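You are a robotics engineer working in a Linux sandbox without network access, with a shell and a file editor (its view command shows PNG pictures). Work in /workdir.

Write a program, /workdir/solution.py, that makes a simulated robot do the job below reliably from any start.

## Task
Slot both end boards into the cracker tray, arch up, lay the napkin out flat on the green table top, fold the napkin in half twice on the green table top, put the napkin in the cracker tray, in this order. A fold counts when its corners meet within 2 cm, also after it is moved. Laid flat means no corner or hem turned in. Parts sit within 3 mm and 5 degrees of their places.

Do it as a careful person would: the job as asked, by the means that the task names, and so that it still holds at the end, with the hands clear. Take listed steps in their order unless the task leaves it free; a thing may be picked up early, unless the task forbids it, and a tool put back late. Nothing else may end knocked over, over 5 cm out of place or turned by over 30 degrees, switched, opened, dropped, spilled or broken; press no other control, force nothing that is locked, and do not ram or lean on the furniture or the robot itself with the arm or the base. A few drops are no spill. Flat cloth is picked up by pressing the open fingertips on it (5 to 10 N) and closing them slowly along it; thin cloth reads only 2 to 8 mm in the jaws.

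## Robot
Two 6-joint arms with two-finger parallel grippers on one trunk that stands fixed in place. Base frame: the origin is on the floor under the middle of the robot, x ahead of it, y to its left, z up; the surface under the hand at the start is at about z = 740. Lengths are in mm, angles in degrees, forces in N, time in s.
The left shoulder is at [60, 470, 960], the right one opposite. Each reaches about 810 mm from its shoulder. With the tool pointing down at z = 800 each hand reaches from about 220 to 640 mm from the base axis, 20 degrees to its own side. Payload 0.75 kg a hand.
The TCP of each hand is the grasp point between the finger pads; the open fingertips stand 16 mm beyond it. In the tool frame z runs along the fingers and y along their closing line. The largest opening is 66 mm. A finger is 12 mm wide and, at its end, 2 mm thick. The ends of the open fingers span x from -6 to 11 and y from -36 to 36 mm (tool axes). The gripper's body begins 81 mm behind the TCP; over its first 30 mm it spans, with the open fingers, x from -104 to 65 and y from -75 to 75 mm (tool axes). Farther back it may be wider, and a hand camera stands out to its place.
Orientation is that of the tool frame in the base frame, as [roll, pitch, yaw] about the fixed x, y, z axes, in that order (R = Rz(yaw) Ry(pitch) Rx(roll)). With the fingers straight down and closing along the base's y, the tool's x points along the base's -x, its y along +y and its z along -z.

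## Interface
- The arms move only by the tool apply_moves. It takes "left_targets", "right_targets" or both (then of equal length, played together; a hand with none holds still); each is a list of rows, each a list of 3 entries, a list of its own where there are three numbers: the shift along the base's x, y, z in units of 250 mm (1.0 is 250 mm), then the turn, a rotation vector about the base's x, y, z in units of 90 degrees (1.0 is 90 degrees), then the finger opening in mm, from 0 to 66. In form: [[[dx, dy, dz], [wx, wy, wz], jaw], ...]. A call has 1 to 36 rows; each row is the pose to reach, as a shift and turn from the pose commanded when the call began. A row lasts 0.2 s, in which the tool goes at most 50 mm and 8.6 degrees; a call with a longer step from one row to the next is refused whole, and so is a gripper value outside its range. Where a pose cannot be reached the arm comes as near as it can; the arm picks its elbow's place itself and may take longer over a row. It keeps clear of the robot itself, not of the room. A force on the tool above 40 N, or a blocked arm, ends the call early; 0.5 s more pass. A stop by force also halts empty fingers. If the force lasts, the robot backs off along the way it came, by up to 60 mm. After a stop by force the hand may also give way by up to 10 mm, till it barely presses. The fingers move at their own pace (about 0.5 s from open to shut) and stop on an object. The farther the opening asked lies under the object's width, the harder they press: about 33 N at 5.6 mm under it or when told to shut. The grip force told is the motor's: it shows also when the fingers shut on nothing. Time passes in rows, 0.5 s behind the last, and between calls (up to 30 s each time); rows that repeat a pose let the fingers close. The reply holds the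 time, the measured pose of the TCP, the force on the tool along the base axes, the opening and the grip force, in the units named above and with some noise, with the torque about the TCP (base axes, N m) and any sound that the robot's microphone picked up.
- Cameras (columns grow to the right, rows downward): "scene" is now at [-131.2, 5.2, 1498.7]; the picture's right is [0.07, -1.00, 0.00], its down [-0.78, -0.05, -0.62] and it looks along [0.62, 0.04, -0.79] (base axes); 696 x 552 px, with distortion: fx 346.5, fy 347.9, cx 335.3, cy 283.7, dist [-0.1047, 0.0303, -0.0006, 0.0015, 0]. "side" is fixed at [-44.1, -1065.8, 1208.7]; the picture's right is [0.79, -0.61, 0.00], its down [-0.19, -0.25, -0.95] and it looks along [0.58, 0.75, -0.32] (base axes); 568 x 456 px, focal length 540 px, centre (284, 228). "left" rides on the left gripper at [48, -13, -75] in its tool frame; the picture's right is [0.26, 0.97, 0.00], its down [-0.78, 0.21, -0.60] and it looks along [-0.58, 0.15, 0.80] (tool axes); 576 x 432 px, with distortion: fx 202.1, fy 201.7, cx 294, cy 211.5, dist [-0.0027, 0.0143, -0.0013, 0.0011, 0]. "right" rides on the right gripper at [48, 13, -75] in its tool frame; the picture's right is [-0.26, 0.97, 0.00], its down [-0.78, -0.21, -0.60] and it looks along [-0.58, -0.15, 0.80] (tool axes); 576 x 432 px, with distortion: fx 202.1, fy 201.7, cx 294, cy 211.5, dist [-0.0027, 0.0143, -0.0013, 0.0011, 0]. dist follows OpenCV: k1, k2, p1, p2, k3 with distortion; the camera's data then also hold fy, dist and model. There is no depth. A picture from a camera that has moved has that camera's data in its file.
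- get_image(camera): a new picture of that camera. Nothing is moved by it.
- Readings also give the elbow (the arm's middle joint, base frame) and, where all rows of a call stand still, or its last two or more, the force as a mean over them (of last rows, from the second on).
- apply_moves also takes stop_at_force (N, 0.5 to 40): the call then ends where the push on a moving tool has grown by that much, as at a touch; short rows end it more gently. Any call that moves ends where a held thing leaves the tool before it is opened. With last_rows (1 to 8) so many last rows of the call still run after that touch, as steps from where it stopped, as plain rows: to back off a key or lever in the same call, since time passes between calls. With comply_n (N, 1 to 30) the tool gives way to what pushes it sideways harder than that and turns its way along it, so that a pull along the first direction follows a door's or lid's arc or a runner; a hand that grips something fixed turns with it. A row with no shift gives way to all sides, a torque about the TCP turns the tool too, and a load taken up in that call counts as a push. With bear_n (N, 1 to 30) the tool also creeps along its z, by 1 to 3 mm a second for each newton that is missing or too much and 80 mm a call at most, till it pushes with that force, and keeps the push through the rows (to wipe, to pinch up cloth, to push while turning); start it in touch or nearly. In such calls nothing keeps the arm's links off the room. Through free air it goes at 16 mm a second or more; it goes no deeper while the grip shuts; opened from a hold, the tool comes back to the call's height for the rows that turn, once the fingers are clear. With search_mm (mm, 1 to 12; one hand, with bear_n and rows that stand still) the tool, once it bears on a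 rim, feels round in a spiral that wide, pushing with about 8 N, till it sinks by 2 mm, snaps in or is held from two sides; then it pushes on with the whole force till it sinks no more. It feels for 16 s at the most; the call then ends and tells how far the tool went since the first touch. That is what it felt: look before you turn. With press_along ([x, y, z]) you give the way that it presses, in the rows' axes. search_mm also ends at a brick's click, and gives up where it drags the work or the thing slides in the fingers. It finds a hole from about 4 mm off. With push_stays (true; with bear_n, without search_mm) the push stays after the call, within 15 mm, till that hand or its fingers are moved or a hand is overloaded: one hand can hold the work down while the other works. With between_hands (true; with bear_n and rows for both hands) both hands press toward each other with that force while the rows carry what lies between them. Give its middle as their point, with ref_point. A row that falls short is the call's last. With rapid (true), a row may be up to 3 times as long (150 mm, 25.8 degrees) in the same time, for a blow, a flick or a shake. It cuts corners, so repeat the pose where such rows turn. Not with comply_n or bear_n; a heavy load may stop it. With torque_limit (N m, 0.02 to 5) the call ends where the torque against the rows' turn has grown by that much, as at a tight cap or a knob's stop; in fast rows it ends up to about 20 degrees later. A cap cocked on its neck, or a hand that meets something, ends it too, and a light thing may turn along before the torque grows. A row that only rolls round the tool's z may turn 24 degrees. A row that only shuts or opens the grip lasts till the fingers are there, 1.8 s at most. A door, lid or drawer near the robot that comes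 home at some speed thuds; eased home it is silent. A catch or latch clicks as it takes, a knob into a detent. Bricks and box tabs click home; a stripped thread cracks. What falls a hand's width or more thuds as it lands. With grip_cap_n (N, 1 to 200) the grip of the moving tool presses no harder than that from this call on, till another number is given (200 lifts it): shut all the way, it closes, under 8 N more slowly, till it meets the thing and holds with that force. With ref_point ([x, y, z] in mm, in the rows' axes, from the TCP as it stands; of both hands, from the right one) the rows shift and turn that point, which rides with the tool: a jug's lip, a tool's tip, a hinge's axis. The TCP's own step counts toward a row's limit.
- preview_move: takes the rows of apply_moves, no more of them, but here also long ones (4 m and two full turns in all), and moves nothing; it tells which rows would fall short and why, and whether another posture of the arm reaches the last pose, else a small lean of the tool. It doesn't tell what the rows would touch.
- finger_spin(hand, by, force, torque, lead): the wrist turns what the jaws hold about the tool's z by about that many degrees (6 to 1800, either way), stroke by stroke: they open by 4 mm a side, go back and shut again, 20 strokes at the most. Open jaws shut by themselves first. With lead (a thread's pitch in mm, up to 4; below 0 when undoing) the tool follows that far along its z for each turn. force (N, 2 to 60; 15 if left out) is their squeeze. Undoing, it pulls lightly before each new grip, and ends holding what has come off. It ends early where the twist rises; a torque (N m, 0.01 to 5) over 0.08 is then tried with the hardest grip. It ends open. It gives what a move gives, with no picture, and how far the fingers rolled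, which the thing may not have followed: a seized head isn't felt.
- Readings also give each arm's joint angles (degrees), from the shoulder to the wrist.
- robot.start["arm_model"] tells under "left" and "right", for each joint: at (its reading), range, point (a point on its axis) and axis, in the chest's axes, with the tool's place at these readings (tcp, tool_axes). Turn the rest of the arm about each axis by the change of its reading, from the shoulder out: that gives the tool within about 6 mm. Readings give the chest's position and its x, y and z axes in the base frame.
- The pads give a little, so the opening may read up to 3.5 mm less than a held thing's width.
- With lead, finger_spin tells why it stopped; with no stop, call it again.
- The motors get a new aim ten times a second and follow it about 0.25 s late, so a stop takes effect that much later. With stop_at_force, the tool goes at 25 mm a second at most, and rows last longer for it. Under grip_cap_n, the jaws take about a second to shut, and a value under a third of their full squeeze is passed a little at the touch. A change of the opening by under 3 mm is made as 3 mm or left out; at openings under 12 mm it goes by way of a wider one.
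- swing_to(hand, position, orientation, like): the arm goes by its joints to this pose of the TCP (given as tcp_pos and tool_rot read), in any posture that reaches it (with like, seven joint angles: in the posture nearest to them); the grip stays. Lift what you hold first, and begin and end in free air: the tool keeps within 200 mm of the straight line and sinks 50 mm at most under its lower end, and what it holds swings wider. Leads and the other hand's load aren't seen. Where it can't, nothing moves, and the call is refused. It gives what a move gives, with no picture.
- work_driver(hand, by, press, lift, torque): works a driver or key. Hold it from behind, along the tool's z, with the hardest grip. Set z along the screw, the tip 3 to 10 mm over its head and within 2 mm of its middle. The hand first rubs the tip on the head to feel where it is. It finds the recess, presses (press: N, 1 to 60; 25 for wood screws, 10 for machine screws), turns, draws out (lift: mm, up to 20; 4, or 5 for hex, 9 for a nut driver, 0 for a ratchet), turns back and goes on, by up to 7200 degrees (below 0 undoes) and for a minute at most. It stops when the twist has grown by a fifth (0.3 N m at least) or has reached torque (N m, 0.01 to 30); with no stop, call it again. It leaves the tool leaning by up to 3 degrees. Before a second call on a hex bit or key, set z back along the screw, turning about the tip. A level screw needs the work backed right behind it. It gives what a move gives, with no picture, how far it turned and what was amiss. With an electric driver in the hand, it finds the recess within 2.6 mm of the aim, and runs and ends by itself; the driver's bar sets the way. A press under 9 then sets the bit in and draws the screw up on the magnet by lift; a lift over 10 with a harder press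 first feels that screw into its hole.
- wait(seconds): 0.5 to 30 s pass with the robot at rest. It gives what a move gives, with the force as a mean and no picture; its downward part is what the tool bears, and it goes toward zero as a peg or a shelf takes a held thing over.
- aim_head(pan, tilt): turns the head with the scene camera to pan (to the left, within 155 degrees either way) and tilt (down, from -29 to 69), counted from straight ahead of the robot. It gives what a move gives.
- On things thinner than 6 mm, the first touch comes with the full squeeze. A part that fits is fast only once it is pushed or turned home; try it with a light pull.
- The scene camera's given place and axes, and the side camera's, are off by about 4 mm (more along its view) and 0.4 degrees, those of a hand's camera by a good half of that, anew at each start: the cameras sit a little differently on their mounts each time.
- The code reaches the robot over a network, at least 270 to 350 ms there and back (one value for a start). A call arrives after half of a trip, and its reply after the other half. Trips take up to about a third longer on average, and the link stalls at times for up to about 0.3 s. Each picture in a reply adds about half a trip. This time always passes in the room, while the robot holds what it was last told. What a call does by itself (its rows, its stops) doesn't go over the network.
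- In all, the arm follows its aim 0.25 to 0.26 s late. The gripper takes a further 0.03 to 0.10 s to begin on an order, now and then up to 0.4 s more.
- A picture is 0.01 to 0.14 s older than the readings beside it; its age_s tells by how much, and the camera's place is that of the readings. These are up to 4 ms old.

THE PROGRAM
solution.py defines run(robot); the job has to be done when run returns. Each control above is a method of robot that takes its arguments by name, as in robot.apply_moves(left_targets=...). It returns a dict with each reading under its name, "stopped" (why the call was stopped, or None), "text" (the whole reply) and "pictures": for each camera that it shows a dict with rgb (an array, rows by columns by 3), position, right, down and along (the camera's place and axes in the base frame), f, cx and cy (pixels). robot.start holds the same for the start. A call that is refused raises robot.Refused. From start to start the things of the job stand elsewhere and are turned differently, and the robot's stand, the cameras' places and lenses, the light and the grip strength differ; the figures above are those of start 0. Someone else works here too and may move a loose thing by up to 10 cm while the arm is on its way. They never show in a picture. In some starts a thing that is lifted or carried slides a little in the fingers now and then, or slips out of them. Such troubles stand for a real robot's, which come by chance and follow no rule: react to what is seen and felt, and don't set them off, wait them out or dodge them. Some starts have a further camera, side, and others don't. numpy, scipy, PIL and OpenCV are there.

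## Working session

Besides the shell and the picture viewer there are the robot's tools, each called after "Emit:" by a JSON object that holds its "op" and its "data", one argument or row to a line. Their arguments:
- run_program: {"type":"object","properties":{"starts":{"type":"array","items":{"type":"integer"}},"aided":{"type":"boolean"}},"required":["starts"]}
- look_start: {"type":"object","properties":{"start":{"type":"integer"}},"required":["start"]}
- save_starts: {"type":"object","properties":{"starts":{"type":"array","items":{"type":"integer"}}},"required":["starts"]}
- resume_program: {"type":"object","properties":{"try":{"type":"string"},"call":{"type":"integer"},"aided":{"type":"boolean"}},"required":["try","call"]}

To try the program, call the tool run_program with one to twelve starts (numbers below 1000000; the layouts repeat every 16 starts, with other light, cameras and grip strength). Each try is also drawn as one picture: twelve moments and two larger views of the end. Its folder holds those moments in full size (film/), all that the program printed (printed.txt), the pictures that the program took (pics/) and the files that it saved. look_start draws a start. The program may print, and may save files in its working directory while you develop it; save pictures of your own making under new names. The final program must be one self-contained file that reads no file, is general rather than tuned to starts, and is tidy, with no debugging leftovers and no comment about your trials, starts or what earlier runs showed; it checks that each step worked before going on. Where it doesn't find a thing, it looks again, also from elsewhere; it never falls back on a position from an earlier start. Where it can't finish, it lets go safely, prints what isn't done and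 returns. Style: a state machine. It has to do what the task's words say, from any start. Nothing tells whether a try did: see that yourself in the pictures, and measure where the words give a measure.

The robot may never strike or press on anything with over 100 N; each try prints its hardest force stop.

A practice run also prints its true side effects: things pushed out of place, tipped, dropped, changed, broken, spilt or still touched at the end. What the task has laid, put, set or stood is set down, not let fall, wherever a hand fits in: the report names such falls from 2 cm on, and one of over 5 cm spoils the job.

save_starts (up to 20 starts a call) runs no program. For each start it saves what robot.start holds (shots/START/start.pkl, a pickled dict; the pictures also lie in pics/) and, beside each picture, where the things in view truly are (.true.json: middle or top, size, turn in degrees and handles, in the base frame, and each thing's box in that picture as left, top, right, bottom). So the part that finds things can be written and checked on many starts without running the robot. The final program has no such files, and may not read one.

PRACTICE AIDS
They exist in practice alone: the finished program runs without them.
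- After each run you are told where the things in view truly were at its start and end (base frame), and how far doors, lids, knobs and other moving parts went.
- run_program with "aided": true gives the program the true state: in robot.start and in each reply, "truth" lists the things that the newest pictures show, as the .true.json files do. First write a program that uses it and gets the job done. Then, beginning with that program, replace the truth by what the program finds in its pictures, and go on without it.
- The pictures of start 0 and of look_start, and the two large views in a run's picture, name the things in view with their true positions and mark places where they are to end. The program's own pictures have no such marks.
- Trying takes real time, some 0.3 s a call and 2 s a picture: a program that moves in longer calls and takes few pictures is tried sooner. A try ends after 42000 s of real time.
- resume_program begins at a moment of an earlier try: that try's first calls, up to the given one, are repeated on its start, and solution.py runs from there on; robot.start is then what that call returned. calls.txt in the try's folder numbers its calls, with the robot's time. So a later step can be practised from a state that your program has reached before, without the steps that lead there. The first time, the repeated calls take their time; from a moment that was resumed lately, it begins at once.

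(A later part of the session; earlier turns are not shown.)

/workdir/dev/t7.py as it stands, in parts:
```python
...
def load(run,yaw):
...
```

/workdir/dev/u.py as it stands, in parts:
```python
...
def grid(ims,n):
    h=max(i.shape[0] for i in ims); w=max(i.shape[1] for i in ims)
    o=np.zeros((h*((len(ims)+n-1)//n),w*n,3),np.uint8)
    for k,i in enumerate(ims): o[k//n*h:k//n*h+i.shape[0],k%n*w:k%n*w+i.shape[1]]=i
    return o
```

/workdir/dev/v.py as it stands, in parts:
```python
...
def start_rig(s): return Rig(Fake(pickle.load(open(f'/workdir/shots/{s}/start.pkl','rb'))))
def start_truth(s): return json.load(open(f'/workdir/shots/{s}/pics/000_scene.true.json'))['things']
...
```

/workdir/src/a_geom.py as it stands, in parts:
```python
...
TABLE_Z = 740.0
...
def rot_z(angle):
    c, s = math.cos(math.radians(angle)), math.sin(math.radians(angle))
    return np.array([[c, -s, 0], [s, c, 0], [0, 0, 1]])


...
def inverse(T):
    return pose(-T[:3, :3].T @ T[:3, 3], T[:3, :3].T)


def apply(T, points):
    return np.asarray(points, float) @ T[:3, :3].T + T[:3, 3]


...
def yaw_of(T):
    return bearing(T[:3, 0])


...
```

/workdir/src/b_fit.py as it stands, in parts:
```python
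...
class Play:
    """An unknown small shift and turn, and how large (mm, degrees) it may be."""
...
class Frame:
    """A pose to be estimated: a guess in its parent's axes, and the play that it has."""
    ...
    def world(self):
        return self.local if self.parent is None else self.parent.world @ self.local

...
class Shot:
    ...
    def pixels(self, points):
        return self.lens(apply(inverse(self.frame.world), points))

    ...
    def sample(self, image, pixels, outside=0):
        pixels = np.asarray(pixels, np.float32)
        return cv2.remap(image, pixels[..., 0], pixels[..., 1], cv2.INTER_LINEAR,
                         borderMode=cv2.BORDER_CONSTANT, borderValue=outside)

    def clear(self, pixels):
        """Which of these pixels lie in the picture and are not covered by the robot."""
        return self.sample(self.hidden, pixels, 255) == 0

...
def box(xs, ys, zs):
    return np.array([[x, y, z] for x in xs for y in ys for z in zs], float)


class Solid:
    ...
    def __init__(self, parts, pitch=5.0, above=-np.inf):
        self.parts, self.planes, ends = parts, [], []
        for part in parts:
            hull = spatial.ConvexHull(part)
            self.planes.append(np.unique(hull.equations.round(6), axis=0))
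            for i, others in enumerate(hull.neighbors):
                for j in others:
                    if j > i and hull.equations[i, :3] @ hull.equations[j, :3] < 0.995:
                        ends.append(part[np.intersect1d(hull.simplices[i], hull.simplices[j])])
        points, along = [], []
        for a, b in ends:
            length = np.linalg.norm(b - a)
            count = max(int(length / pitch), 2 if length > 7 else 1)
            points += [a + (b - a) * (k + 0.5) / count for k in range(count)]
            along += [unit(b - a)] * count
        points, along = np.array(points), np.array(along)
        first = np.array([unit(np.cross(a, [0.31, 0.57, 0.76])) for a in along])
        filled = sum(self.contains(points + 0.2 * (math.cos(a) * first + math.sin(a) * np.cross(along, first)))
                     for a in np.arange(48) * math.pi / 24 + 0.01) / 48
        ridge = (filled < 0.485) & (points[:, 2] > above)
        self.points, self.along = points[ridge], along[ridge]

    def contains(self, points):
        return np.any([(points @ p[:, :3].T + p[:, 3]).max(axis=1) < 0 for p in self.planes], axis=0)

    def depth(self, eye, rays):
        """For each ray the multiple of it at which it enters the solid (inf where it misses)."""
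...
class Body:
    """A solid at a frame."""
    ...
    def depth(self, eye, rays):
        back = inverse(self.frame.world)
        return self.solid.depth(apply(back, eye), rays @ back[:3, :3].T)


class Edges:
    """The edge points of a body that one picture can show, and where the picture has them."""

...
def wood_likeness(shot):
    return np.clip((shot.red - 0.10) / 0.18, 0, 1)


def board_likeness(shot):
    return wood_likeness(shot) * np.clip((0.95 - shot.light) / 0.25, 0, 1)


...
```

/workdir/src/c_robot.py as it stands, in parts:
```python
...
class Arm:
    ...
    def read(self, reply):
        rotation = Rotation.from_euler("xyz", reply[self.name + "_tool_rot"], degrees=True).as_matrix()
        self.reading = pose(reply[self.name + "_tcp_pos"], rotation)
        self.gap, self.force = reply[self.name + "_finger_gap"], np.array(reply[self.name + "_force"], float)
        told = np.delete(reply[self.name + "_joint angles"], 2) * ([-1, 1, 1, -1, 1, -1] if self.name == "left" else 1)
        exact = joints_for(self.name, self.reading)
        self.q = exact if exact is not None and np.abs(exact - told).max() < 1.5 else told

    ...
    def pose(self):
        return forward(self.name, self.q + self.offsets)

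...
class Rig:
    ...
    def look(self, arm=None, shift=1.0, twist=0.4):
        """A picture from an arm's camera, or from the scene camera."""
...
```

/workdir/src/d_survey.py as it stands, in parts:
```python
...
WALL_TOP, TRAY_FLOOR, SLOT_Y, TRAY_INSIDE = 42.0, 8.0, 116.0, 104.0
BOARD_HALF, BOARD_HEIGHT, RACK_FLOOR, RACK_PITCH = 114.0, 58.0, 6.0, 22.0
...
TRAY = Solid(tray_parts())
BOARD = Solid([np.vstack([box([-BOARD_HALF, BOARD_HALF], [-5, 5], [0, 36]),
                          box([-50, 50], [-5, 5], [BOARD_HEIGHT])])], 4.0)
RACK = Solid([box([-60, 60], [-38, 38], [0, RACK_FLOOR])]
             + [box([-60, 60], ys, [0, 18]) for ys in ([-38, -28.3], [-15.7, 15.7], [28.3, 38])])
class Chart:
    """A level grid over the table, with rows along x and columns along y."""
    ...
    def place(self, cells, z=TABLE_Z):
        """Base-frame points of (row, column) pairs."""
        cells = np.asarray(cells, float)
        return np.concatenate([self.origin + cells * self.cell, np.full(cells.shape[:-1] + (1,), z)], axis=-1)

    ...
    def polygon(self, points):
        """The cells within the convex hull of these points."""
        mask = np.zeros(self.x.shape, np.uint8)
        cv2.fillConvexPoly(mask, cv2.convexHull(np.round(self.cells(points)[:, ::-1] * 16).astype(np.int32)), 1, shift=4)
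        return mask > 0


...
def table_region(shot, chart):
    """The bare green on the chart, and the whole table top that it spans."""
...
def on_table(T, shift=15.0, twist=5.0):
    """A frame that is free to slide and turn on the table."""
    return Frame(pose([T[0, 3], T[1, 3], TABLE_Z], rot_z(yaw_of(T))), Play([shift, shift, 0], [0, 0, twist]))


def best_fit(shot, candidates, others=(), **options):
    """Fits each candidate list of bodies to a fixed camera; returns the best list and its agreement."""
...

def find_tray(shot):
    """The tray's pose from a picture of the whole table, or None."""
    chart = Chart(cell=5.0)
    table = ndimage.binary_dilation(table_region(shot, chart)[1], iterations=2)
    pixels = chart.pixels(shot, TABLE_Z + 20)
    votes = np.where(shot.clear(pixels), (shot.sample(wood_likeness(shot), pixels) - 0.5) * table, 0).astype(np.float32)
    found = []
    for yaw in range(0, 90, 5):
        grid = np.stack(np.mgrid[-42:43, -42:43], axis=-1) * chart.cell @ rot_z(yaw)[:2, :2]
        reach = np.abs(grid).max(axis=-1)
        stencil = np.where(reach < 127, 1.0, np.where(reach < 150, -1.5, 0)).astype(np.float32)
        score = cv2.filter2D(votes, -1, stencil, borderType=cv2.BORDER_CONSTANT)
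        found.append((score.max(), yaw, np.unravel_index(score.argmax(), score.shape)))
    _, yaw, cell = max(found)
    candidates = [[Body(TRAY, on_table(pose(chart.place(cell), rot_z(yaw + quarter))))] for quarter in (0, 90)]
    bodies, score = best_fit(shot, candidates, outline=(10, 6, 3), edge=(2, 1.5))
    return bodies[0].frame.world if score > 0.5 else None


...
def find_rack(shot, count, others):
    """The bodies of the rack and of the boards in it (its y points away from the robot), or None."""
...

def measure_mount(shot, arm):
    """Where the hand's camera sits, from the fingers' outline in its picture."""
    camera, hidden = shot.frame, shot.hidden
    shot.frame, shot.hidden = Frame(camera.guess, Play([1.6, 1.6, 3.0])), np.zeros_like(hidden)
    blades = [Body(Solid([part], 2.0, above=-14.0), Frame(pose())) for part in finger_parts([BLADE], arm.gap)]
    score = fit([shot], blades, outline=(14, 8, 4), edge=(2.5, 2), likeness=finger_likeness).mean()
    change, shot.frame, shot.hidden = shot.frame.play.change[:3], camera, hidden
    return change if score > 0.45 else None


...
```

```bash
cd /workdir && cat dev/harness.py dev/common.py dev/v.py dev/u.py dev/m.py dev/e11.py
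```

```text
# ================= dev harness (not part of the final program)
import pickle, time, traceback, os, sys
np.set_printoptions(precision=1, suppress=True, linewidth=200)
def _strip(r):
    r = dict(r)
    if r.get("pictures"): r["pictures"] = {k: {a: b for a, b in p.items() if a != "rgb"} for k, p in r["pictures"].items()}
    return r
class Recorder:
    def __init__(s, robot):
        s._r, s.start, s.Refused = robot, robot.start, robot.Refused
        s.log = [("start", {}, _strip(robot.start), 0)]; s.truth = robot.start.get("truth"); s.t0 = time.time(); s.time = robot.start.get("time", 0)
        s.out = open("dev.txt", "w")
    def __getattr__(s, name):
        def f(**k):
            t = time.time()
            try: r = getattr(s._r, name)(**k)
            except s.Refused as e:
                s.log.append((name, k, {"refused": str(e)}, time.time() - t)); s.note("REFUSED", name, str(e)[:300]); raise
            s.log.append((name, k, _strip(r), time.time() - t))
            if r.get("truth"): s.truth = r["truth"]
            s.time = r.get("time", s.time)
            if r.get("stopped"): s.note("  stopped:", str(r["stopped"])[:200])
            for l in r.get("text", "").split("\n"):
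                if "reach" in l or "sound" in l or "heard" in l: s.note("  text:", l[:200])
            return r
        return f
    def thing(s, name): return [t for t in s.truth or [] if t["name"] == name and "centre" in t]
    def note(s, *a):
        print("[%d t%.0f r%.0f]" % (len(s.log) - 1, s.time, time.time() - s.t0), *a, file=s.out); s.out.flush()
    def save(s): pickle.dump(s.log, open("log.pkl", "wb"))
R = None
def note(*a): R.note(*a)
def keep(rig, extra=None):
    pickle.dump(dict(head=rig.head_error, extra=extra, arms={a.name: (a.offsets, a.mount, a.lead, a.jaw) for a in (rig.left, rig.right)}), open("state_%d.pkl" % (len(R.log) - 1), "wb"))
    R.note("kept state")
def restore(rig, path):
    d = pickle.load(open(path, "rb")); rig.head_error = d["head"]
    for a in (rig.left, rig.right): a.offsets, a.mount, a.lead, a.jaw = d["arms"][a.name]
    return d["extra"]
def run(robot):
    global R
    R = Recorder(robot)
    try: experiment(R)
    except Exception:
        R.note(traceback.format_exc()); print(traceback.format_exc()[-600:])
    finally:
        R.save(); print("calls", len(R.log) - 1, "sim %.0f real %.0f" % (R.time, time.time() - R.t0))
def park(rig, arms=None):
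    goals={a:tool_pose([270,480 if a is rig.left else -520,1080],180) for a in arms or (rig.left,rig.right)}
    rig.travel(goals,jaw=66)
def do_calib(rig):
    L,Rr=rig.left,rig.right
    park(rig); rig.call("aim_head",pan=0.0,tilt=52.0)
    scene=rig.look(); tray=find_tray(scene); c=tray[:3,3]+UP*20
    views=[]
    plan=[[(Rr,c+[-80,-40,350],180,8),(L,np.array([380,330,1000]),90,52)],
          [(Rr,c+[-60,230,260],90,48)],
          [(Rr,c+[40,-120,280],90,0),(L,np.array([450,150,1000]),45,50)],
          [(Rr,c+[-100,-200,300],230,45),(L,np.array([330,20,1000]),100,45)]]
    for group in plan:
        rig.travel({a:viewing_pose(c,eye,yaw,sl) for a,eye,yaw,sl in group})
        for a,*_ in group:
            sh=rig.look(a,15,5); m=measure_mount(sh,a)
            sc=fit([sh],[Body(TRAY,Frame(tray))],outline=(40,30,20,10,5))
            note(a.name,'view',sc*100,sh.hand.play.change,m)
            if sc.min()>0.5: views.append((a,a.q.copy(),sh,m))
    park(rig)
    scene=rig.look()
    tray=calibrate(rig,scene,views,tray)
    note('tray',tray[:3,3],yaw_of(tray),R.thing('cracker tray'),L.offsets,Rr.offsets,rig.head_error[:3,3],turn_vector(rig.head_error[:3,:3]))
    keep(rig,tray)
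    return tray
def status(tag,*arms):
    note(tag,*[x for a in arms for x in (a.name,'tip',a.tip,'F',a.force,'gap',a.gap)])
def napkin():
    n=R.thing('napkin')[0]; note('napkin',n['own_corners'],'top',n['top_z'],'open',n['lies_open']); return np.array(n['own_corners']),np.array(n['centre'])
LAYOUT={(418.0, -350.0): 0, (449.0, -191.0): 1, (420.0, -344.0): 2, (424.0, -257.0): 3, (351.0, -256.0): 4, (412.0, -325.0): 5, (352.0, -332.0): 6, (462.0, -347.0): 7, (374.0, -252.0): 8, (362.0, -301.0): 9, (358.0, -330.0): 10, (400.0, -270.0): 11, (409.0, -299.0): 12, (363.0, -240.0): 13, (420.0, -298.0): 14, (360.0, -174.0): 15}
def layout():
    c=R.thing('cracker tray')[0]['centre']; return LAYOUT[min(LAYOUT,key=lambda k:abs(k[0]-c[0])+abs(k[1]-c[1]))]
def topview(rig,name,arm=None):
    sh=rig.look(arm); ch=Chart((190,690),(-150,500),1.0)
    cv2.imwrite(name+'.png',sh.sample(sh.rgb,ch.pixels(sh,741))[::-1,::-1,::-1].astype(np.uint8)); napkin()
def lean_for(a,p,yaw,want=12):
    best=max((min(a.slack(tip_pose(p,yaw,l)),want)-0.05*abs(l),l) for l in range(-35,36,5))
    return best[1]
def pinch2(rig,goals,opening=40,force=7):
    """goals: arm -> (point, yaw)"""
    G={a:(np.array([p[0],p[1],TABLE_Z]),yaw) for a,(p,yaw) in goals.items()}
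    lean={a:lean_for(a,p+UP*30,yaw,20) for a,(p,yaw) in G.items()}
    at=lambda h:{a:tip_pose(p+UP*h,yaw,lean[a]) for a,(p,yaw) in G.items()}
    rig.travel(at(50),jaw=opening,height=850); rig.move(at(12),speed=100); rig.move(at(3),speed=50)
    todo=list(G)
    rig.play({a:[(a.q,opening)]*3 for a in todo},bear_n=force,press_along=[0,0,-1]); status('bear',*G)
    for k in range(4):
        t=R.time; rig.play({a:[(a.q,0)] for a in todo},bear_n=force,press_along=[0,0,-1]); status('shut %.1fs'%(R.time-t),*G)
        todo=[a for a in todo if a.gap<1.2]
        if not todo: break
        rig.play({a:[(a.joints(a.pose@pose([0,0,TIP])@pose((0,0,0),rot_x([1,-2,1,0][k]))@pose([0,0,-TIP])),opening+6)]*3 for a in todo},bear_n=force,press_along=[0,0,-1])
    else: raise Setback('pinch')
    rig.move(at(40),speed=100); status('lifted',*G)
    return lean
def reach(a,p,yaw,least=0):
    p=np.array(p,float); to=bearing(p-SHOULDER[a.name])
    for l in range(least,70,2):
        T=tip_pose(p,yaw,l,to)
        if a.slack(T)>9: return T
    raise Setback('reach %s'%p)
PD=dict(press_along=[0,0,-1])
def low(a,p,yaw,h=0.0):
    p=np.array([p[0],p[1],TABLE_Z+h]); to=bearing(p-SHOULDER[a.name])
    for l in range(0,60,2):
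        if a.slack(tip_pose(p+UP*max(40-h,0),yaw,l,to))>9: return tip_pose(p,yaw,l,to)
    raise Setback('reach %s'%p)
def touch(rig,goals,jaw,force,**k):
    rig.travel({a:low(a,p,yaw,40) for a,(p,yaw) in goals.items()},jaw=jaw,height=830)
    rig.move({a:[low(a,p,yaw,12),low(a,p,yaw,4)] for a,(p,yaw) in goals.items()},speed=80)
    rig.play({a:[(a.q,jaw)]*3 for a in goals},bear_n=force,**PD,**k); status('touch',*goals)
def slide(rig,goals,force,speed=80):
    rig.move({a:shifted(a.pose,[p[0]-a.tip[0],p[1]-a.tip[1],0]) if yaw is None else low(a,p,yaw,a.tip[2]-TABLE_Z) for a,(p,yaw) in goals.items()},speed=speed,bear_n=force,**PD); status('slid',*goals)
def rise(rig,arms,h=50):
    rig.move({a:shifted(a.pose,UP*h) for a in arms})
from u import *
for f in sorted(glob.glob('/workdir/src/[b-y]_*.py')): exec(compile(open(f).read(),f,'exec'))
def draw(shot,bodies,others=(),k=2,crop=None):
    im=cv2.resize(shot.rgb[:,:,::-1].astype(np.uint8),None,fx=k,fy=k,interpolation=cv2.INTER_CUBIC)
    for c in cv2.findContours(shot.hidden,cv2.RETR_LIST,cv2.CHAIN_APPROX_NONE)[0]: cv2.polylines(im,[c*k],True,(255,128,0),1)
    A=[]
    for b in bodies:
        e=Edges(shot,b,list(bodies)+list(others))
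        if not len(e.at): continue
        e.seek_edge(1.5); A.append(e.at)
        for p,w,m in zip(e.at,e.weight/e.density,e.misses()):
            cv2.circle(im,tuple(np.round(((p+.5)*k-.5)*16).astype(int)),14,(255,255,0) if w>.3 and abs(m)<.8 else (0,0,255),-1,cv2.LINE_AA,4)
    if crop and A:
        A=np.vstack(A); a=np.maximum((A.min(0)-crop)*k,0).astype(int); b=((A.max(0)+crop)*k).astype(int); im=im[a[1]:b[1],a[0]:b[0]]
    return im
class Fake:
    class Refused(Exception): pass
    def __init__(s,start): s.start=start
    def get_image(s,camera): return {'pictures':s.start['pictures']}
def start_rig(s): return Rig(Fake(pickle.load(open(f'/workdir/shots/{s}/start.pkl','rb'))))
def start_truth(s): return json.load(open(f'/workdir/shots/{s}/pics/000_scene.true.json'))['things']
def load_log(run):
    d=glob.glob(f'/workdir/runs/{run}*')[0] if not os.path.isdir(run) else run
    L=pickle.load(open(d+'/log.pkl','rb')); files=sorted(glob.glob(d+'/pics/*.png'))
    by={}
    for f in files: by.setdefault(os.path.basename(f)[:-4].split('_')[1],[]).append(f)
    for cam,fs in by.items():
        ents=[e[2]['pictures'][cam] for e in L if cam in (e[2].get('pictures') or {})]
        for p,f in zip(ents[::-1],fs[::-1]): p['rgb']=cv2.imread(f)[:,:,::-1].copy(); p['file']=f
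    return L
class Replay:
    class Refused(Exception): pass
    def __init__(s,L,at=0):
        s.L=L; s.k=at
        s.start=[e[2] for e in L[:at+1] if 'left_tcp_pos' in e[2]][-1]; s.truth=L[at][2].get('truth')
    def thing(s, name): return [t for t in s.truth or [] if t["name"] == name and "centre" in t]
    def __getattr__(s,name):
        def f(**k):
            s.k+=1; n,_,r,_=s.L[s.k]
            assert n==name,(s.k,n,name)
            if 'refused' in r: raise s.Refused(r['refused'])
            if r.get('truth'): s.truth=r['truth']
            return r
        return f
def restore(rig, path):
    d = pickle.load(open(path, "rb")); rig.head_error = d["head"]
    for a in (rig.left, rig.right): a.offsets, a.mount, a.lead, a.jaw = d["arms"][a.name]
    return d["extra"]
def shot_at(L,k,state=None,**kw):
    g=Rig(Replay(L,k-1))
    if state: restore(g,state)
    cam=L[k][1]['camera']
    return g,g.look(None if cam=='scene' else getattr(g,cam),**kw)
import sys,pickle,glob,json,os; sys.path.insert(0,'/workdir/src')
from a_geom import *
np.set_printoptions(precision=2,suppress=True,linewidth=200)
def rd(r,h): return pose(r[h+'_tcp_pos'],Rotation.from_euler('xyz',r[h+'_tool_rot'],degrees=True).as_matrix())
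def plot(series,size=(420,260),title=''):
    W,H=size; im=np.full((H,W,3),255,np.uint8)
    X=np.concatenate([s[0] for s in series]); Y=np.concatenate([s[1] for s in series])
    x0,x1,y0,y1=X.min(),X.max()+1e-6,Y.min(),Y.max()+1e-6
    for k,s in enumerate(series):
        P=np.c_[30+(np.array(s[0])-x0)/(x1-x0)*(W-40),H-20-(np.array(s[1])-y0)/(y1-y0)*(H-40)].astype(np.int32)
        c=[(0,0,200),(200,0,0),(0,150,0),(0,0,0)][k%4]
        if len(s)<3: cv2.polylines(im,[P],False,c,1,cv2.LINE_AA)
        for p in P: cv2.circle(im,tuple(map(int,p)),2,c,-1)
    cv2.putText(im,'%s x[%.1f,%.1f] y[%.1f,%.1f]'%(title,x0,x1,y0,y1),(2,12),0,.42,(0,0,0),1,cv2.LINE_AA)
    return im
def grid(ims,n):
    h=max(i.shape[0] for i in ims); w=max(i.shape[1] for i in ims)
    o=np.zeros((h*((len(ims)+n-1)//n),w*n,3),np.uint8)
    for k,i in enumerate(ims): o[k//n*h:k//n*h+i.shape[0],k%n*w:k%n*w+i.shape[1]]=i
    return o
# montage of a run's pictures: m.py run [first] [last]
from u import *
d=glob.glob('/workdir/runs/'+sys.argv[1]+'*')[0]; fs=sorted(glob.glob(d+'/pics/*.png'))[int(sys.argv[2]) if len(sys.argv)>2 else 0:int(sys.argv[3]) if len(sys.argv)>3 else None]
ims=[]
for f in fs:
    im=cv2.imread(f)
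    im=cv2.resize(im[110:400,70:490],(504,348),interpolation=cv2.INTER_CUBIC) if 'scene' in f else im[:348,36:540].copy()
    cv2.putText(im,os.path.basename(f)[:-4],(3,14),0,.5,(0,0,255),1,cv2.LINE_AA); ims.append(im)
cv2.imwrite('/workdir/v/a.png',grid(ims,3))
def experiment(R):
    rig=Rig(R); L,Rr=rig.left,rig.right
    restore(rig,'/workdir/runs/006_start9/state_16.pkl'); L.jaw=Rr.jaw=24
    np.set_printoptions(precision=2)
    def at(a,p,h,tilt):
        T=tip_pose([p[0],p[1],TABLE_Z+h+(5.5 if a is Rr else 0)],90 if a is L else 270,-20)
        return T@pose([0,0,TIP])@pose((0,0,0),rot_x(tilt))@pose([0,0,-TIP])
    tl=lambda a:math.degrees(math.asin(a.pose[2,1]))
    P={L:[330,250],Rr:[330,-40]}
    rig.travel({a:at(a,P[a],30,0) for a in P},jaw=44,height=850)
    spots=[(.15,14),(.35,14),(.55,14),(.15,55),(.33,55),(.5,55),(.25,14),(.45,14),(.24,55),(.42,55)]
    for (u,d),(force,o,t) in zip(spots,[(16,44,1.4),(16,44,-1.4),(8,62,1.4),(8,62,-1.4),(8,44,0),(3,44,0),(3,44,1.4),(26,44,-1.4),(16,44,0),(8,62,0)]):
        C=np.array(R.thing('napkin')[0]['own_corners']); C[:,2]=740
        P={L:C[1]+u*(C[2]-C[1])-[0,d+10,0],Rr:C[0]+u*(C[3]-C[0])+[0,d,0]}
        try: rig.move({a:[at(a,P[a],25,t),at(a,P[a],4,t)] for a in P},speed=120,jaw=o)
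        except Setback: continue
        t0=R.time
        rig.play({a:[(a.q,o)]*3+[(a.q,0)] for a in P},bear_n=force,**DOWN)
        note('F',force,'o',o,'t',t,'%.1fs'%(R.time-t0),*[x for a in P for x in (a.name,round(tl(a),2),a.tip-P[a],a.force[2],'GAP',a.gap)])
        rig.play({a:[(a.q,o)] for a in P},bear_n=6,**DOWN); napkin()
        rig.move({a:shifted(a.pose,UP*25) for a in P})
    park(rig); topview(rig,'top')
```

View /workdir/start0/pics/000_scene.png

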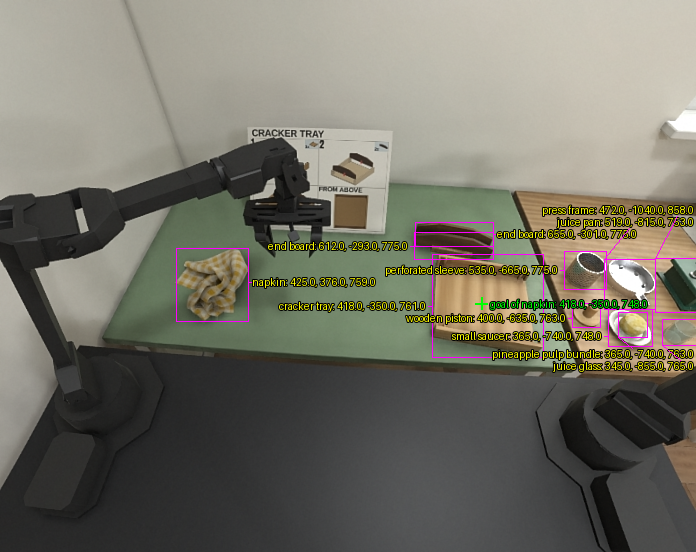

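```bash
cd /workdir && python3 - <<'E'
import json
for s in range(16):
    T=json.load(open(f'shots/{s}/pics/000_scene.true.json'))['things']
    if s==0:
        for t in T: print(t)
    print(s,[(t['name'][:9],[round(x) for x in t.get('centre',[])],t.get('turn',t.get('yaw'))) for t in T if 'centre' in t and ('board' in t['name'] or 'rack' in t['name'])])
E
nproc; free -g
```

```text
{'name': 'cracker tray', 'centre': [418.0, -350.0, 761.0], 'size': [250.0, 256.0, 42.0], 'yaw': -8.0, 'tilt': 0, 'foot_top_z': [740.0, 782.0], 'box': [432, 254, 543, 357]}
{'name': 'end board', 'centre': [612.0, -293.0, 775.0], 'size': [228.0, 10.0, 58.0], 'yaw': -100.0, 'tilt': 0, 'foot_top_z': [746.0, 804.0], 'box': [414, 232, 493, 259]}
{'name': 'end board', 'centre': [655.0, -301.0, 775.0], 'size': [228.0, 10.0, 58.0], 'yaw': -100.0, 'tilt': 0, 'foot_top_z': [746.0, 804.0], 'box': [415, 222, 493, 246]}
{'name': 'napkin', 'centre': [425.0, 376.0, 759.0], 'corners': [[569.0, 356.0, 748.0], [437.0, 501.0, 741.0], [322.0, 396.0, 768.0], [350.0, 308.0, 741.0]], 'top_z': 803.0, 'own_corners': [[376.0, 390.0, 740.0], [350.0, 308.0, 741.0], [526.0, 376.0, 741.0], [437.0, 501.0, 741.0]], 'lies_open': 0.28, 'box': [176, 248, 248, 321]}
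{'name': 'green table top', 'top': [595.0, 40.0, 740.0], 'size': [1180.0, 680.0], 'yaw': -90.0}
{'name': 'cracker tray', 'top': [418.0, -350.0, 748.0], 'size': [214.0, 214.0], 'yaw': -8.0}
{'name': 'pineapple pulp bundle', 'centre': [365.0, -740.0, 763.0], 'size': [58.0, 58.0, 36.0], 'yaw': -90.0, 'tilt': 0, 'foot_top_z': [745.0, 781.0], 'box': [618, 312, 647, 337]}
{'name': 'small saucer', 'centre': [365.0, -740.0, 748.0], 'size': [110.0, 110.0, 16.0], 'yaw': -90.0, 'tilt': 0, 'foot_top_z': [740.0, 756.0], 'box': [608, 309, 652, 346]}
{'name': 'juice glass', 'centre': [345.0, -855.0, 765.0], 'size': [54.0, 53.0, 50.0], 'yaw': -90.0, 'tilt': 0, 'foot_top_z': [740.0, 790.0], 'box': [662, 319, 698, 345]}
{'name': 'wooden piston', 'centre': [400.0, -635.0, 763.0], 'size': [71.0, 71.0, 46.0], 'yaw': -90.0, 'tilt': 0, 'foot_top_z': [740.0, 786.0], 'box': [572, 303, 600, 327]}
{'name': 'perforated sleeve', 'centre': [535.0, -665.0, 775.0], 'size': [80.0, 80.0, 70.0], 'yaw': -90.0, 'tilt': 0, 'foot_top_z': [740.0, 810.0], 'box': [564, 251, 606, 289]}
{'name': 'juice pan', 'centre': [519.0, -815.0, 753.0], 'size': [130.0, 162.0, 26.0], 'yaw': -90.0, 'tilt': 0, 'foot_top_z': [740.0, 766.0], 'box': [604, 259, 655, 309]}
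{'name': 'press frame', 'centre': [472.0, -1040.0, 858.0], 'size': [222.0, 208.0, 236.0], 'yaw': -90.0, 'tilt': 0, 'foot_top_z': [740.0, 976.0], 'box': [655, 258, 700, 312]}
0 [('cracker t', [418, -350, 761], -8.0), ('end board', [612, -293, 775], -100.0), ('end board', [655, -301, 775], -100.0)]
1 [('cracker t', [449, -191, 761], -166.0), ('end board', [701, -272, 775], -118.0), ('end board', [740, -292, 775], -118.0)]
2 [('cracker t', [420, -344, 761], 176.0), ('end board', [635, -310, 775], -120.0), ('end board', [673, -332, 775], -120.0)]
3 [('cracker t', [424, -257, 761], -95.0), ('end board', [646, -157, 775], -86.0), ('end board', [690, -154, 775], -86.0)]
4 [('cracker t', [351, -256, 761], -87.0), ('end board', [565, -134, 775], -111.0), ('end board', [606, -149, 775], -111.0)]
5 [('cracker t', [412, -325, 761], -97.0), ('end board', [634, -233, 775], -101.0), ('end board', [677, -242, 775], -101.0)]
6 [('cracker t', [352, -332, 761], -84.0), ('end board', [595, -253, 775], -81.0), ('end board', [638, -246, 775], -81.0)]
7 [('cracker t', [462, -347, 761], 92.0), ('end board', [663, -233, 775], -81.0), ('end board', [706, -226, 775], -81.0)]
8 [('cracker t', [374, -252, 761], -87.0), ('end board', [619, -223, 775], -91.0), ('end board', [663, -223, 775], -91.0)]
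9 [('cracker t', [362, -301, 761], -89.0), ('end board', [583, -216, 775], -77.0), ('end board', [626, -206, 775], -77.0)]
10 [('cracker t', [358, -330, 761], -94.0), ('end board', [549, -142, 775], -101.0), ('end board', [592, -151, 775], -101.0)]
11 [('cracker t', [400, -270, 761], -93.0), ('end board', [621, -233, 775], -120.0), ('end board', [659, -255, 775], -120.0)]
12 [('cracker t', [409, -299, 761], -98.0), ('end board', [644, -271, 775], -124.0), ('end board', [681, -296, 775], -124.0)]
13 [('cracker t', [363, -240, 761], -93.0), ('end board', [573, -130, 775], -118.0), ('end board', [612, -151, 775], -118.0)]
14 [('cracker t', [420, -298, 761], -83.0), ('end board', [648, -266, 775], -74.0), ('end board', [690, -254, 775], -74.0)]
15 [('cracker t', [360, -174, 761], -93.0), ('end board', [586, -141, 775], -76.0), ('end board', [628, -130, 775], -76.0)]
2
               total        used        free      shared  buff/cache   available
Mem:               3           0           3           0           0           3
Swap:              0           0           0
```

```bash
cd /workdir && python3 - <<'E'
import re
p='src/b_fit.py'; s=open(p).read()
s=s.replace('''        filled = sum(self.contains(points + 0.2 * (math.cos(a) * first + math.sin(a) * np.cross(along, first)))
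''','''        filled = sum(self.distance(points + 0.2 * (math.cos(a) * first + math.sin(a) * np.cross(along, first))) < 0
''')
s=s.replace('''    def contains(self, points):
        return np.any([(points @ p[:, :3].T + p[:, 3]).max(axis=1) < 0 for p in self.planes], axis=0)
''','''    def distance(self, points):
        """How far, at least, each point lies outside the solid."""
        return np.min([(points @ p[:, :3].T + p[:, 3]).max(axis=1) for p in self.planes], axis=0)
''')
s=s.replace('''        return self.solid.depth(apply(back, eye), rays @ back[:3, :3].T)
''','''        return self.solid.depth(apply(back, eye), rays @ back[:3, :3].T)

    def clearance(self, points):
        return self.solid.distance(apply(inverse(self.frame.world), points)).min()
''')
open(p,'w').write(s)
E
cat > dev/t18.py <<'E'
from v import *
import time
for s in map(int,sys.argv[1:]):
    g=start_rig(s); sh=g.look(); t=time.time(); T=find_tray(sh); b=find_rack(sh,2,[Body(TRAY,Frame(T))])
    tr=[x for x in start_truth(s) if x['name']=='end board']
    print(s,None if b is None else [(x.frame.world[:2,3],round(yaw_of(x.frame.world))) for x in b[1:]],[(x['centre'][:2],x['yaw']) for x in tr],'%.1fs'%(time.time()-t))
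ch=Chart(); px=ch.pixels(sh,775)
cv2.imwrite('/workdir/v/a.png',grid([cv2.resize(i[::-1,::-1][60:220,220:420],None,fx=2,fy=2) for i in (sh.sample(sh.rgb,px)[:,:,::-1].astype(np.uint8),cv2.cvtColor((255*sh.sample(board_likeness(sh),px)*sh.clear(px)).astype(np.uint8),8),cv2.cvtColor(table_region(sh,ch)[1].astype(np.uint8)*255,8))],3))
E
cd dev && python3 t18.py 0 1 10
```

```text
0 [(array([ 612.04, -294.  ]), -100), (array([ 654.92, -302.18]), -100)] [([612.0, -293.0], -100.0), ([655.0, -301.0], -100.0)] 1.4s
1 [(array([ 710.51, -271.63]), -117), (array([ 749.14, -292.05]), -117)] [([701.0, -272.0], -118.0), ([740.0, -292.0], -118.0)] 1.4s
10 None [([549.0, -142.0], -101.0), ([592.0, -151.0], -101.0)] 1.4s
```

View /workdir/v/a.png

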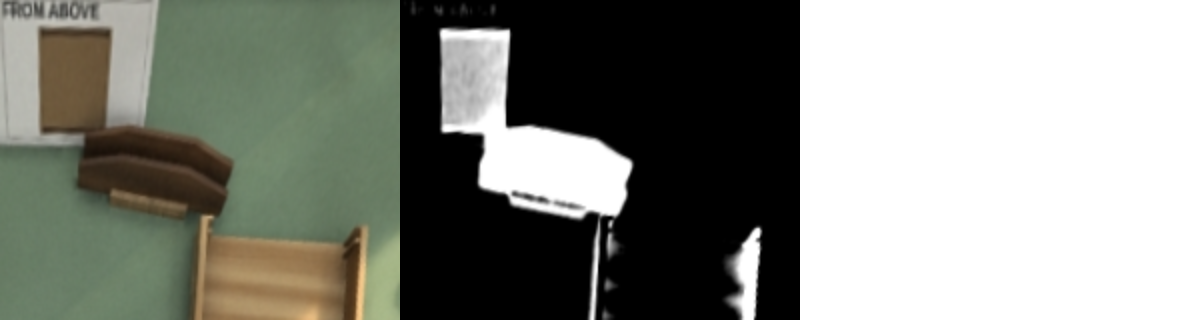

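```bash
cd /workdir && python3 - <<'E'
p='src/d_survey.py'; s=open(p).read()
a=s.index('def find_tray(shot):'); b=s.index('def measure_mount')
s=s[:a]+'''def rectangles(chart, votes, length, width, yaws):
    """(score, pose) of the best place at each yaw for a rectangle with votes inside it and none round it."""
    found, size = [], math.ceil((math.hypot(length, width) / 2 + 35) / chart.cell)
    for yaw in yaws:
        grid = np.stack(np.mgrid[-size:size + 1, -size:size + 1], axis=-1) * chart.cell @ rot_z(yaw)[:2, :2]
        beyond = (np.abs(grid) - [length / 2, width / 2]).max(axis=-1)
        stencil = np.where(beyond < 0, 1.0, np.where(beyond < 23, -1.2, 0)).astype(np.float32)
        score = cv2.filter2D(votes.astype(np.float32), -1, stencil, borderType=cv2.BORDER_CONSTANT)
        found.append((score.max(), pose(chart.place(np.unravel_index(score.argmax(), score.shape)), rot_z(yaw))))
    return sorted(found, key=lambda item: -item[0])


def slot_pose(side):
    """A seated board in the tray's axes; side is -1 or 1 along the tray's y."""
    return pose([0, side * SLOT_Y, TRAY_FLOOR])


def tray_bodies(T, seated):
    """The tray near this pose, with boards in these slots."""
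    frame = on_table(T)
    return [Body(TRAY, frame)] + [
        Body(BOARD, Frame(slot_pose(side), Play([0.7, 0.7, 0.2], [1, 0.1, 0.1]), frame)) for side in seated]


def find_tray(shot, seated=()):
    """The tray's pose from a picture of the whole table, or None."""
    chart = Chart(cell=5.0)
    table = ndimage.binary_dilation(table_region(shot, chart)[1], iterations=2)
    pixels = chart.pixels(shot, TABLE_Z + 20)
    votes = np.where(shot.clear(pixels), (shot.sample(wood_likeness(shot), pixels) - 0.5) * table, 0)
    T = rectangles(chart, votes, 254, 254, range(0, 90, 5))[0][1]
    quarters = (0, 90, 180, 270) if len(seated) == 1 else (0, 90)
    candidates = [tray_bodies(T @ pose(rotation=rot_z(quarter)), seated) for quarter in quarters]
    bodies, score = best_fit(shot, candidates, outline=(10, 6, 3), edge=(2, 1.5))
    return bodies[0].frame.world if score > 0.5 else None


def rack_bodies(T, sides):
    """The rack near this pose, with a board in these of its slots (-1 and 1 along its y)."""
    frame = on_table(T, 20, 8)
    return [Body(RACK, frame)] + [
        Body(BOARD, Frame(pose([0, side * RACK_PITCH, RACK_FLOOR]), Play([8, 0.7, 0.1], [2, 0.1, 0.3]), frame))
        for side in sides]


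def find_rack(shot, sides, tray):
    """The bodies of the rack and its boards (its y points away from the robot) beside the tray's, or None."""
    chart = Chart(cell=4.0)
    pixels = chart.pixels(shot, TABLE_Z + 35)
    table = table_region(shot, chart)[1] & ~chart.polygon(apply(tray[0].frame.world, box([-135, 135], [-140, 140], [0])))
    votes = np.where(shot.clear(pixels), np.where(table, shot.sample(board_likeness(shot), pixels), 0) - 0.35, 0)
    candidates = []
    for _, T in rectangles(chart, votes, 215, 10 + 40 * len(sides), range(-180, 0, 6))[:2]:
        candidates += [rack_bodies(T @ pose([0, off - RACK_PITCH * np.mean(sides), 0]), sides) for off in (-10, 0, 10)]
    bodies, score = best_fit(shot, candidates, tray, outline=(8, 5, 3), edge=(2, 1.5))
    return bodies if score > 0.45 else None


'''+s[b:]
open(p,'w').write(s)
p='src/b_fit.py'; s=open(p).read()
s=s.replace("np.clip((0.95 - shot.light) / 0.25, 0, 1)","np.clip((0.8 - shot.light) / 0.25, 0, 1)")
open(p,'w').write(s)
E
cd dev && sed -i 's/find_rack(sh,2,\[Body(TRAY,Frame(T))\])/find_rack(sh,(-1,1),tray_bodies(T,()))/' t18.py && python3 t18.py `seq 0 15`
```

```text
0 [(array([ 612.02, -293.99]), -100), (array([ 654.89, -302.16]), -100)] [([612.0, -293.0], -100.0), ([655.0, -301.0], -100.0)] 1.6s
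1 [(array([ 710.54, -271.72]), -117), (array([ 749.26, -292.08]), -117)] [([701.0, -272.0], -118.0), ([740.0, -292.0], -118.0)] 1.6s
2 [(array([ 650.77, -302.86]), -120), (array([ 688.76, -324.9 ]), -120)] [([635.0, -310.0], -120.0), ([673.0, -332.0], -120.0)] 1.6s
3 [(array([ 654.81, -156.88]), -86), (array([ 698.52, -153.88]), -86)] [([646.0, -157.0], -86.0), ([690.0, -154.0], -86.0)] 1.5s
4 [(array([ 565.34, -140.37]), -111), (array([ 606.29, -155.94]), -111)] [([565.0, -134.0], -111.0), ([606.0, -149.0], -111.0)] 1.5s
5 [(array([ 636.44, -234.62]), -101), (array([ 679.4 , -242.94]), -101)] [([634.0, -233.0], -101.0), ([677.0, -242.0], -101.0)] 1.6s
6 [(array([ 593.78, -245.77]), -81), (array([ 637.2 , -239.41]), -81)] [([595.0, -253.0], -81.0), ([638.0, -246.0], -81.0)] 1.5s
7 [(array([ 660.98, -233.29]), -82), (array([ 704.31, -227.04]), -82)] [([663.0, -233.0], -81.0), ([706.0, -226.0], -81.0)] 1.5s
8 [(array([ 635.23, -220.17]), -91), (array([ 679.13, -220.88]), -91)] [([619.0, -223.0], -91.0), ([663.0, -223.0], -91.0)] 1.3s
9 [(array([ 575.77, -210.62]), -77), (array([ 618.48, -201.57]), -77)] [([583.0, -216.0], -77.0), ([626.0, -206.0], -77.0)] 1.2s
10 [(array([ 546.96, -137.49]), -101), (array([ 589.52, -146.84]), -101)] [([549.0, -142.0], -101.0), ([592.0, -151.0], -101.0)] 1.2s
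11 [(array([ 619.25, -242.35]), -120), (array([ 657.05, -264.36]), -120)] [([621.0, -233.0], -120.0), ([659.0, -255.0], -120.0)] 1.3s
12 [(array([ 641.34, -268.71]), -123), (array([ 677.53, -292.62]), -123)] [([644.0, -271.0], -124.0), ([681.0, -296.0], -124.0)] 1.2s
13 [(array([ 578.21, -130.5 ]), -119), (array([ 616.69, -151.54]), -119)] [([573.0, -130.0], -118.0), ([612.0, -151.0], -118.0)] 1.2s
14 [(array([ 644.46, -273.78]), -74), (array([ 686.77, -262.03]), -74)] [([648.0, -266.0], -74.0), ([690.0, -254.0], -74.0)] 1.2s
15 [(array([ 585.51, -133.21]), -76), (array([ 628.17, -123.3 ]), -75)] [([586.0, -141.0], -76.0), ([628.0, -130.0], -76.0)] 1.2s
```

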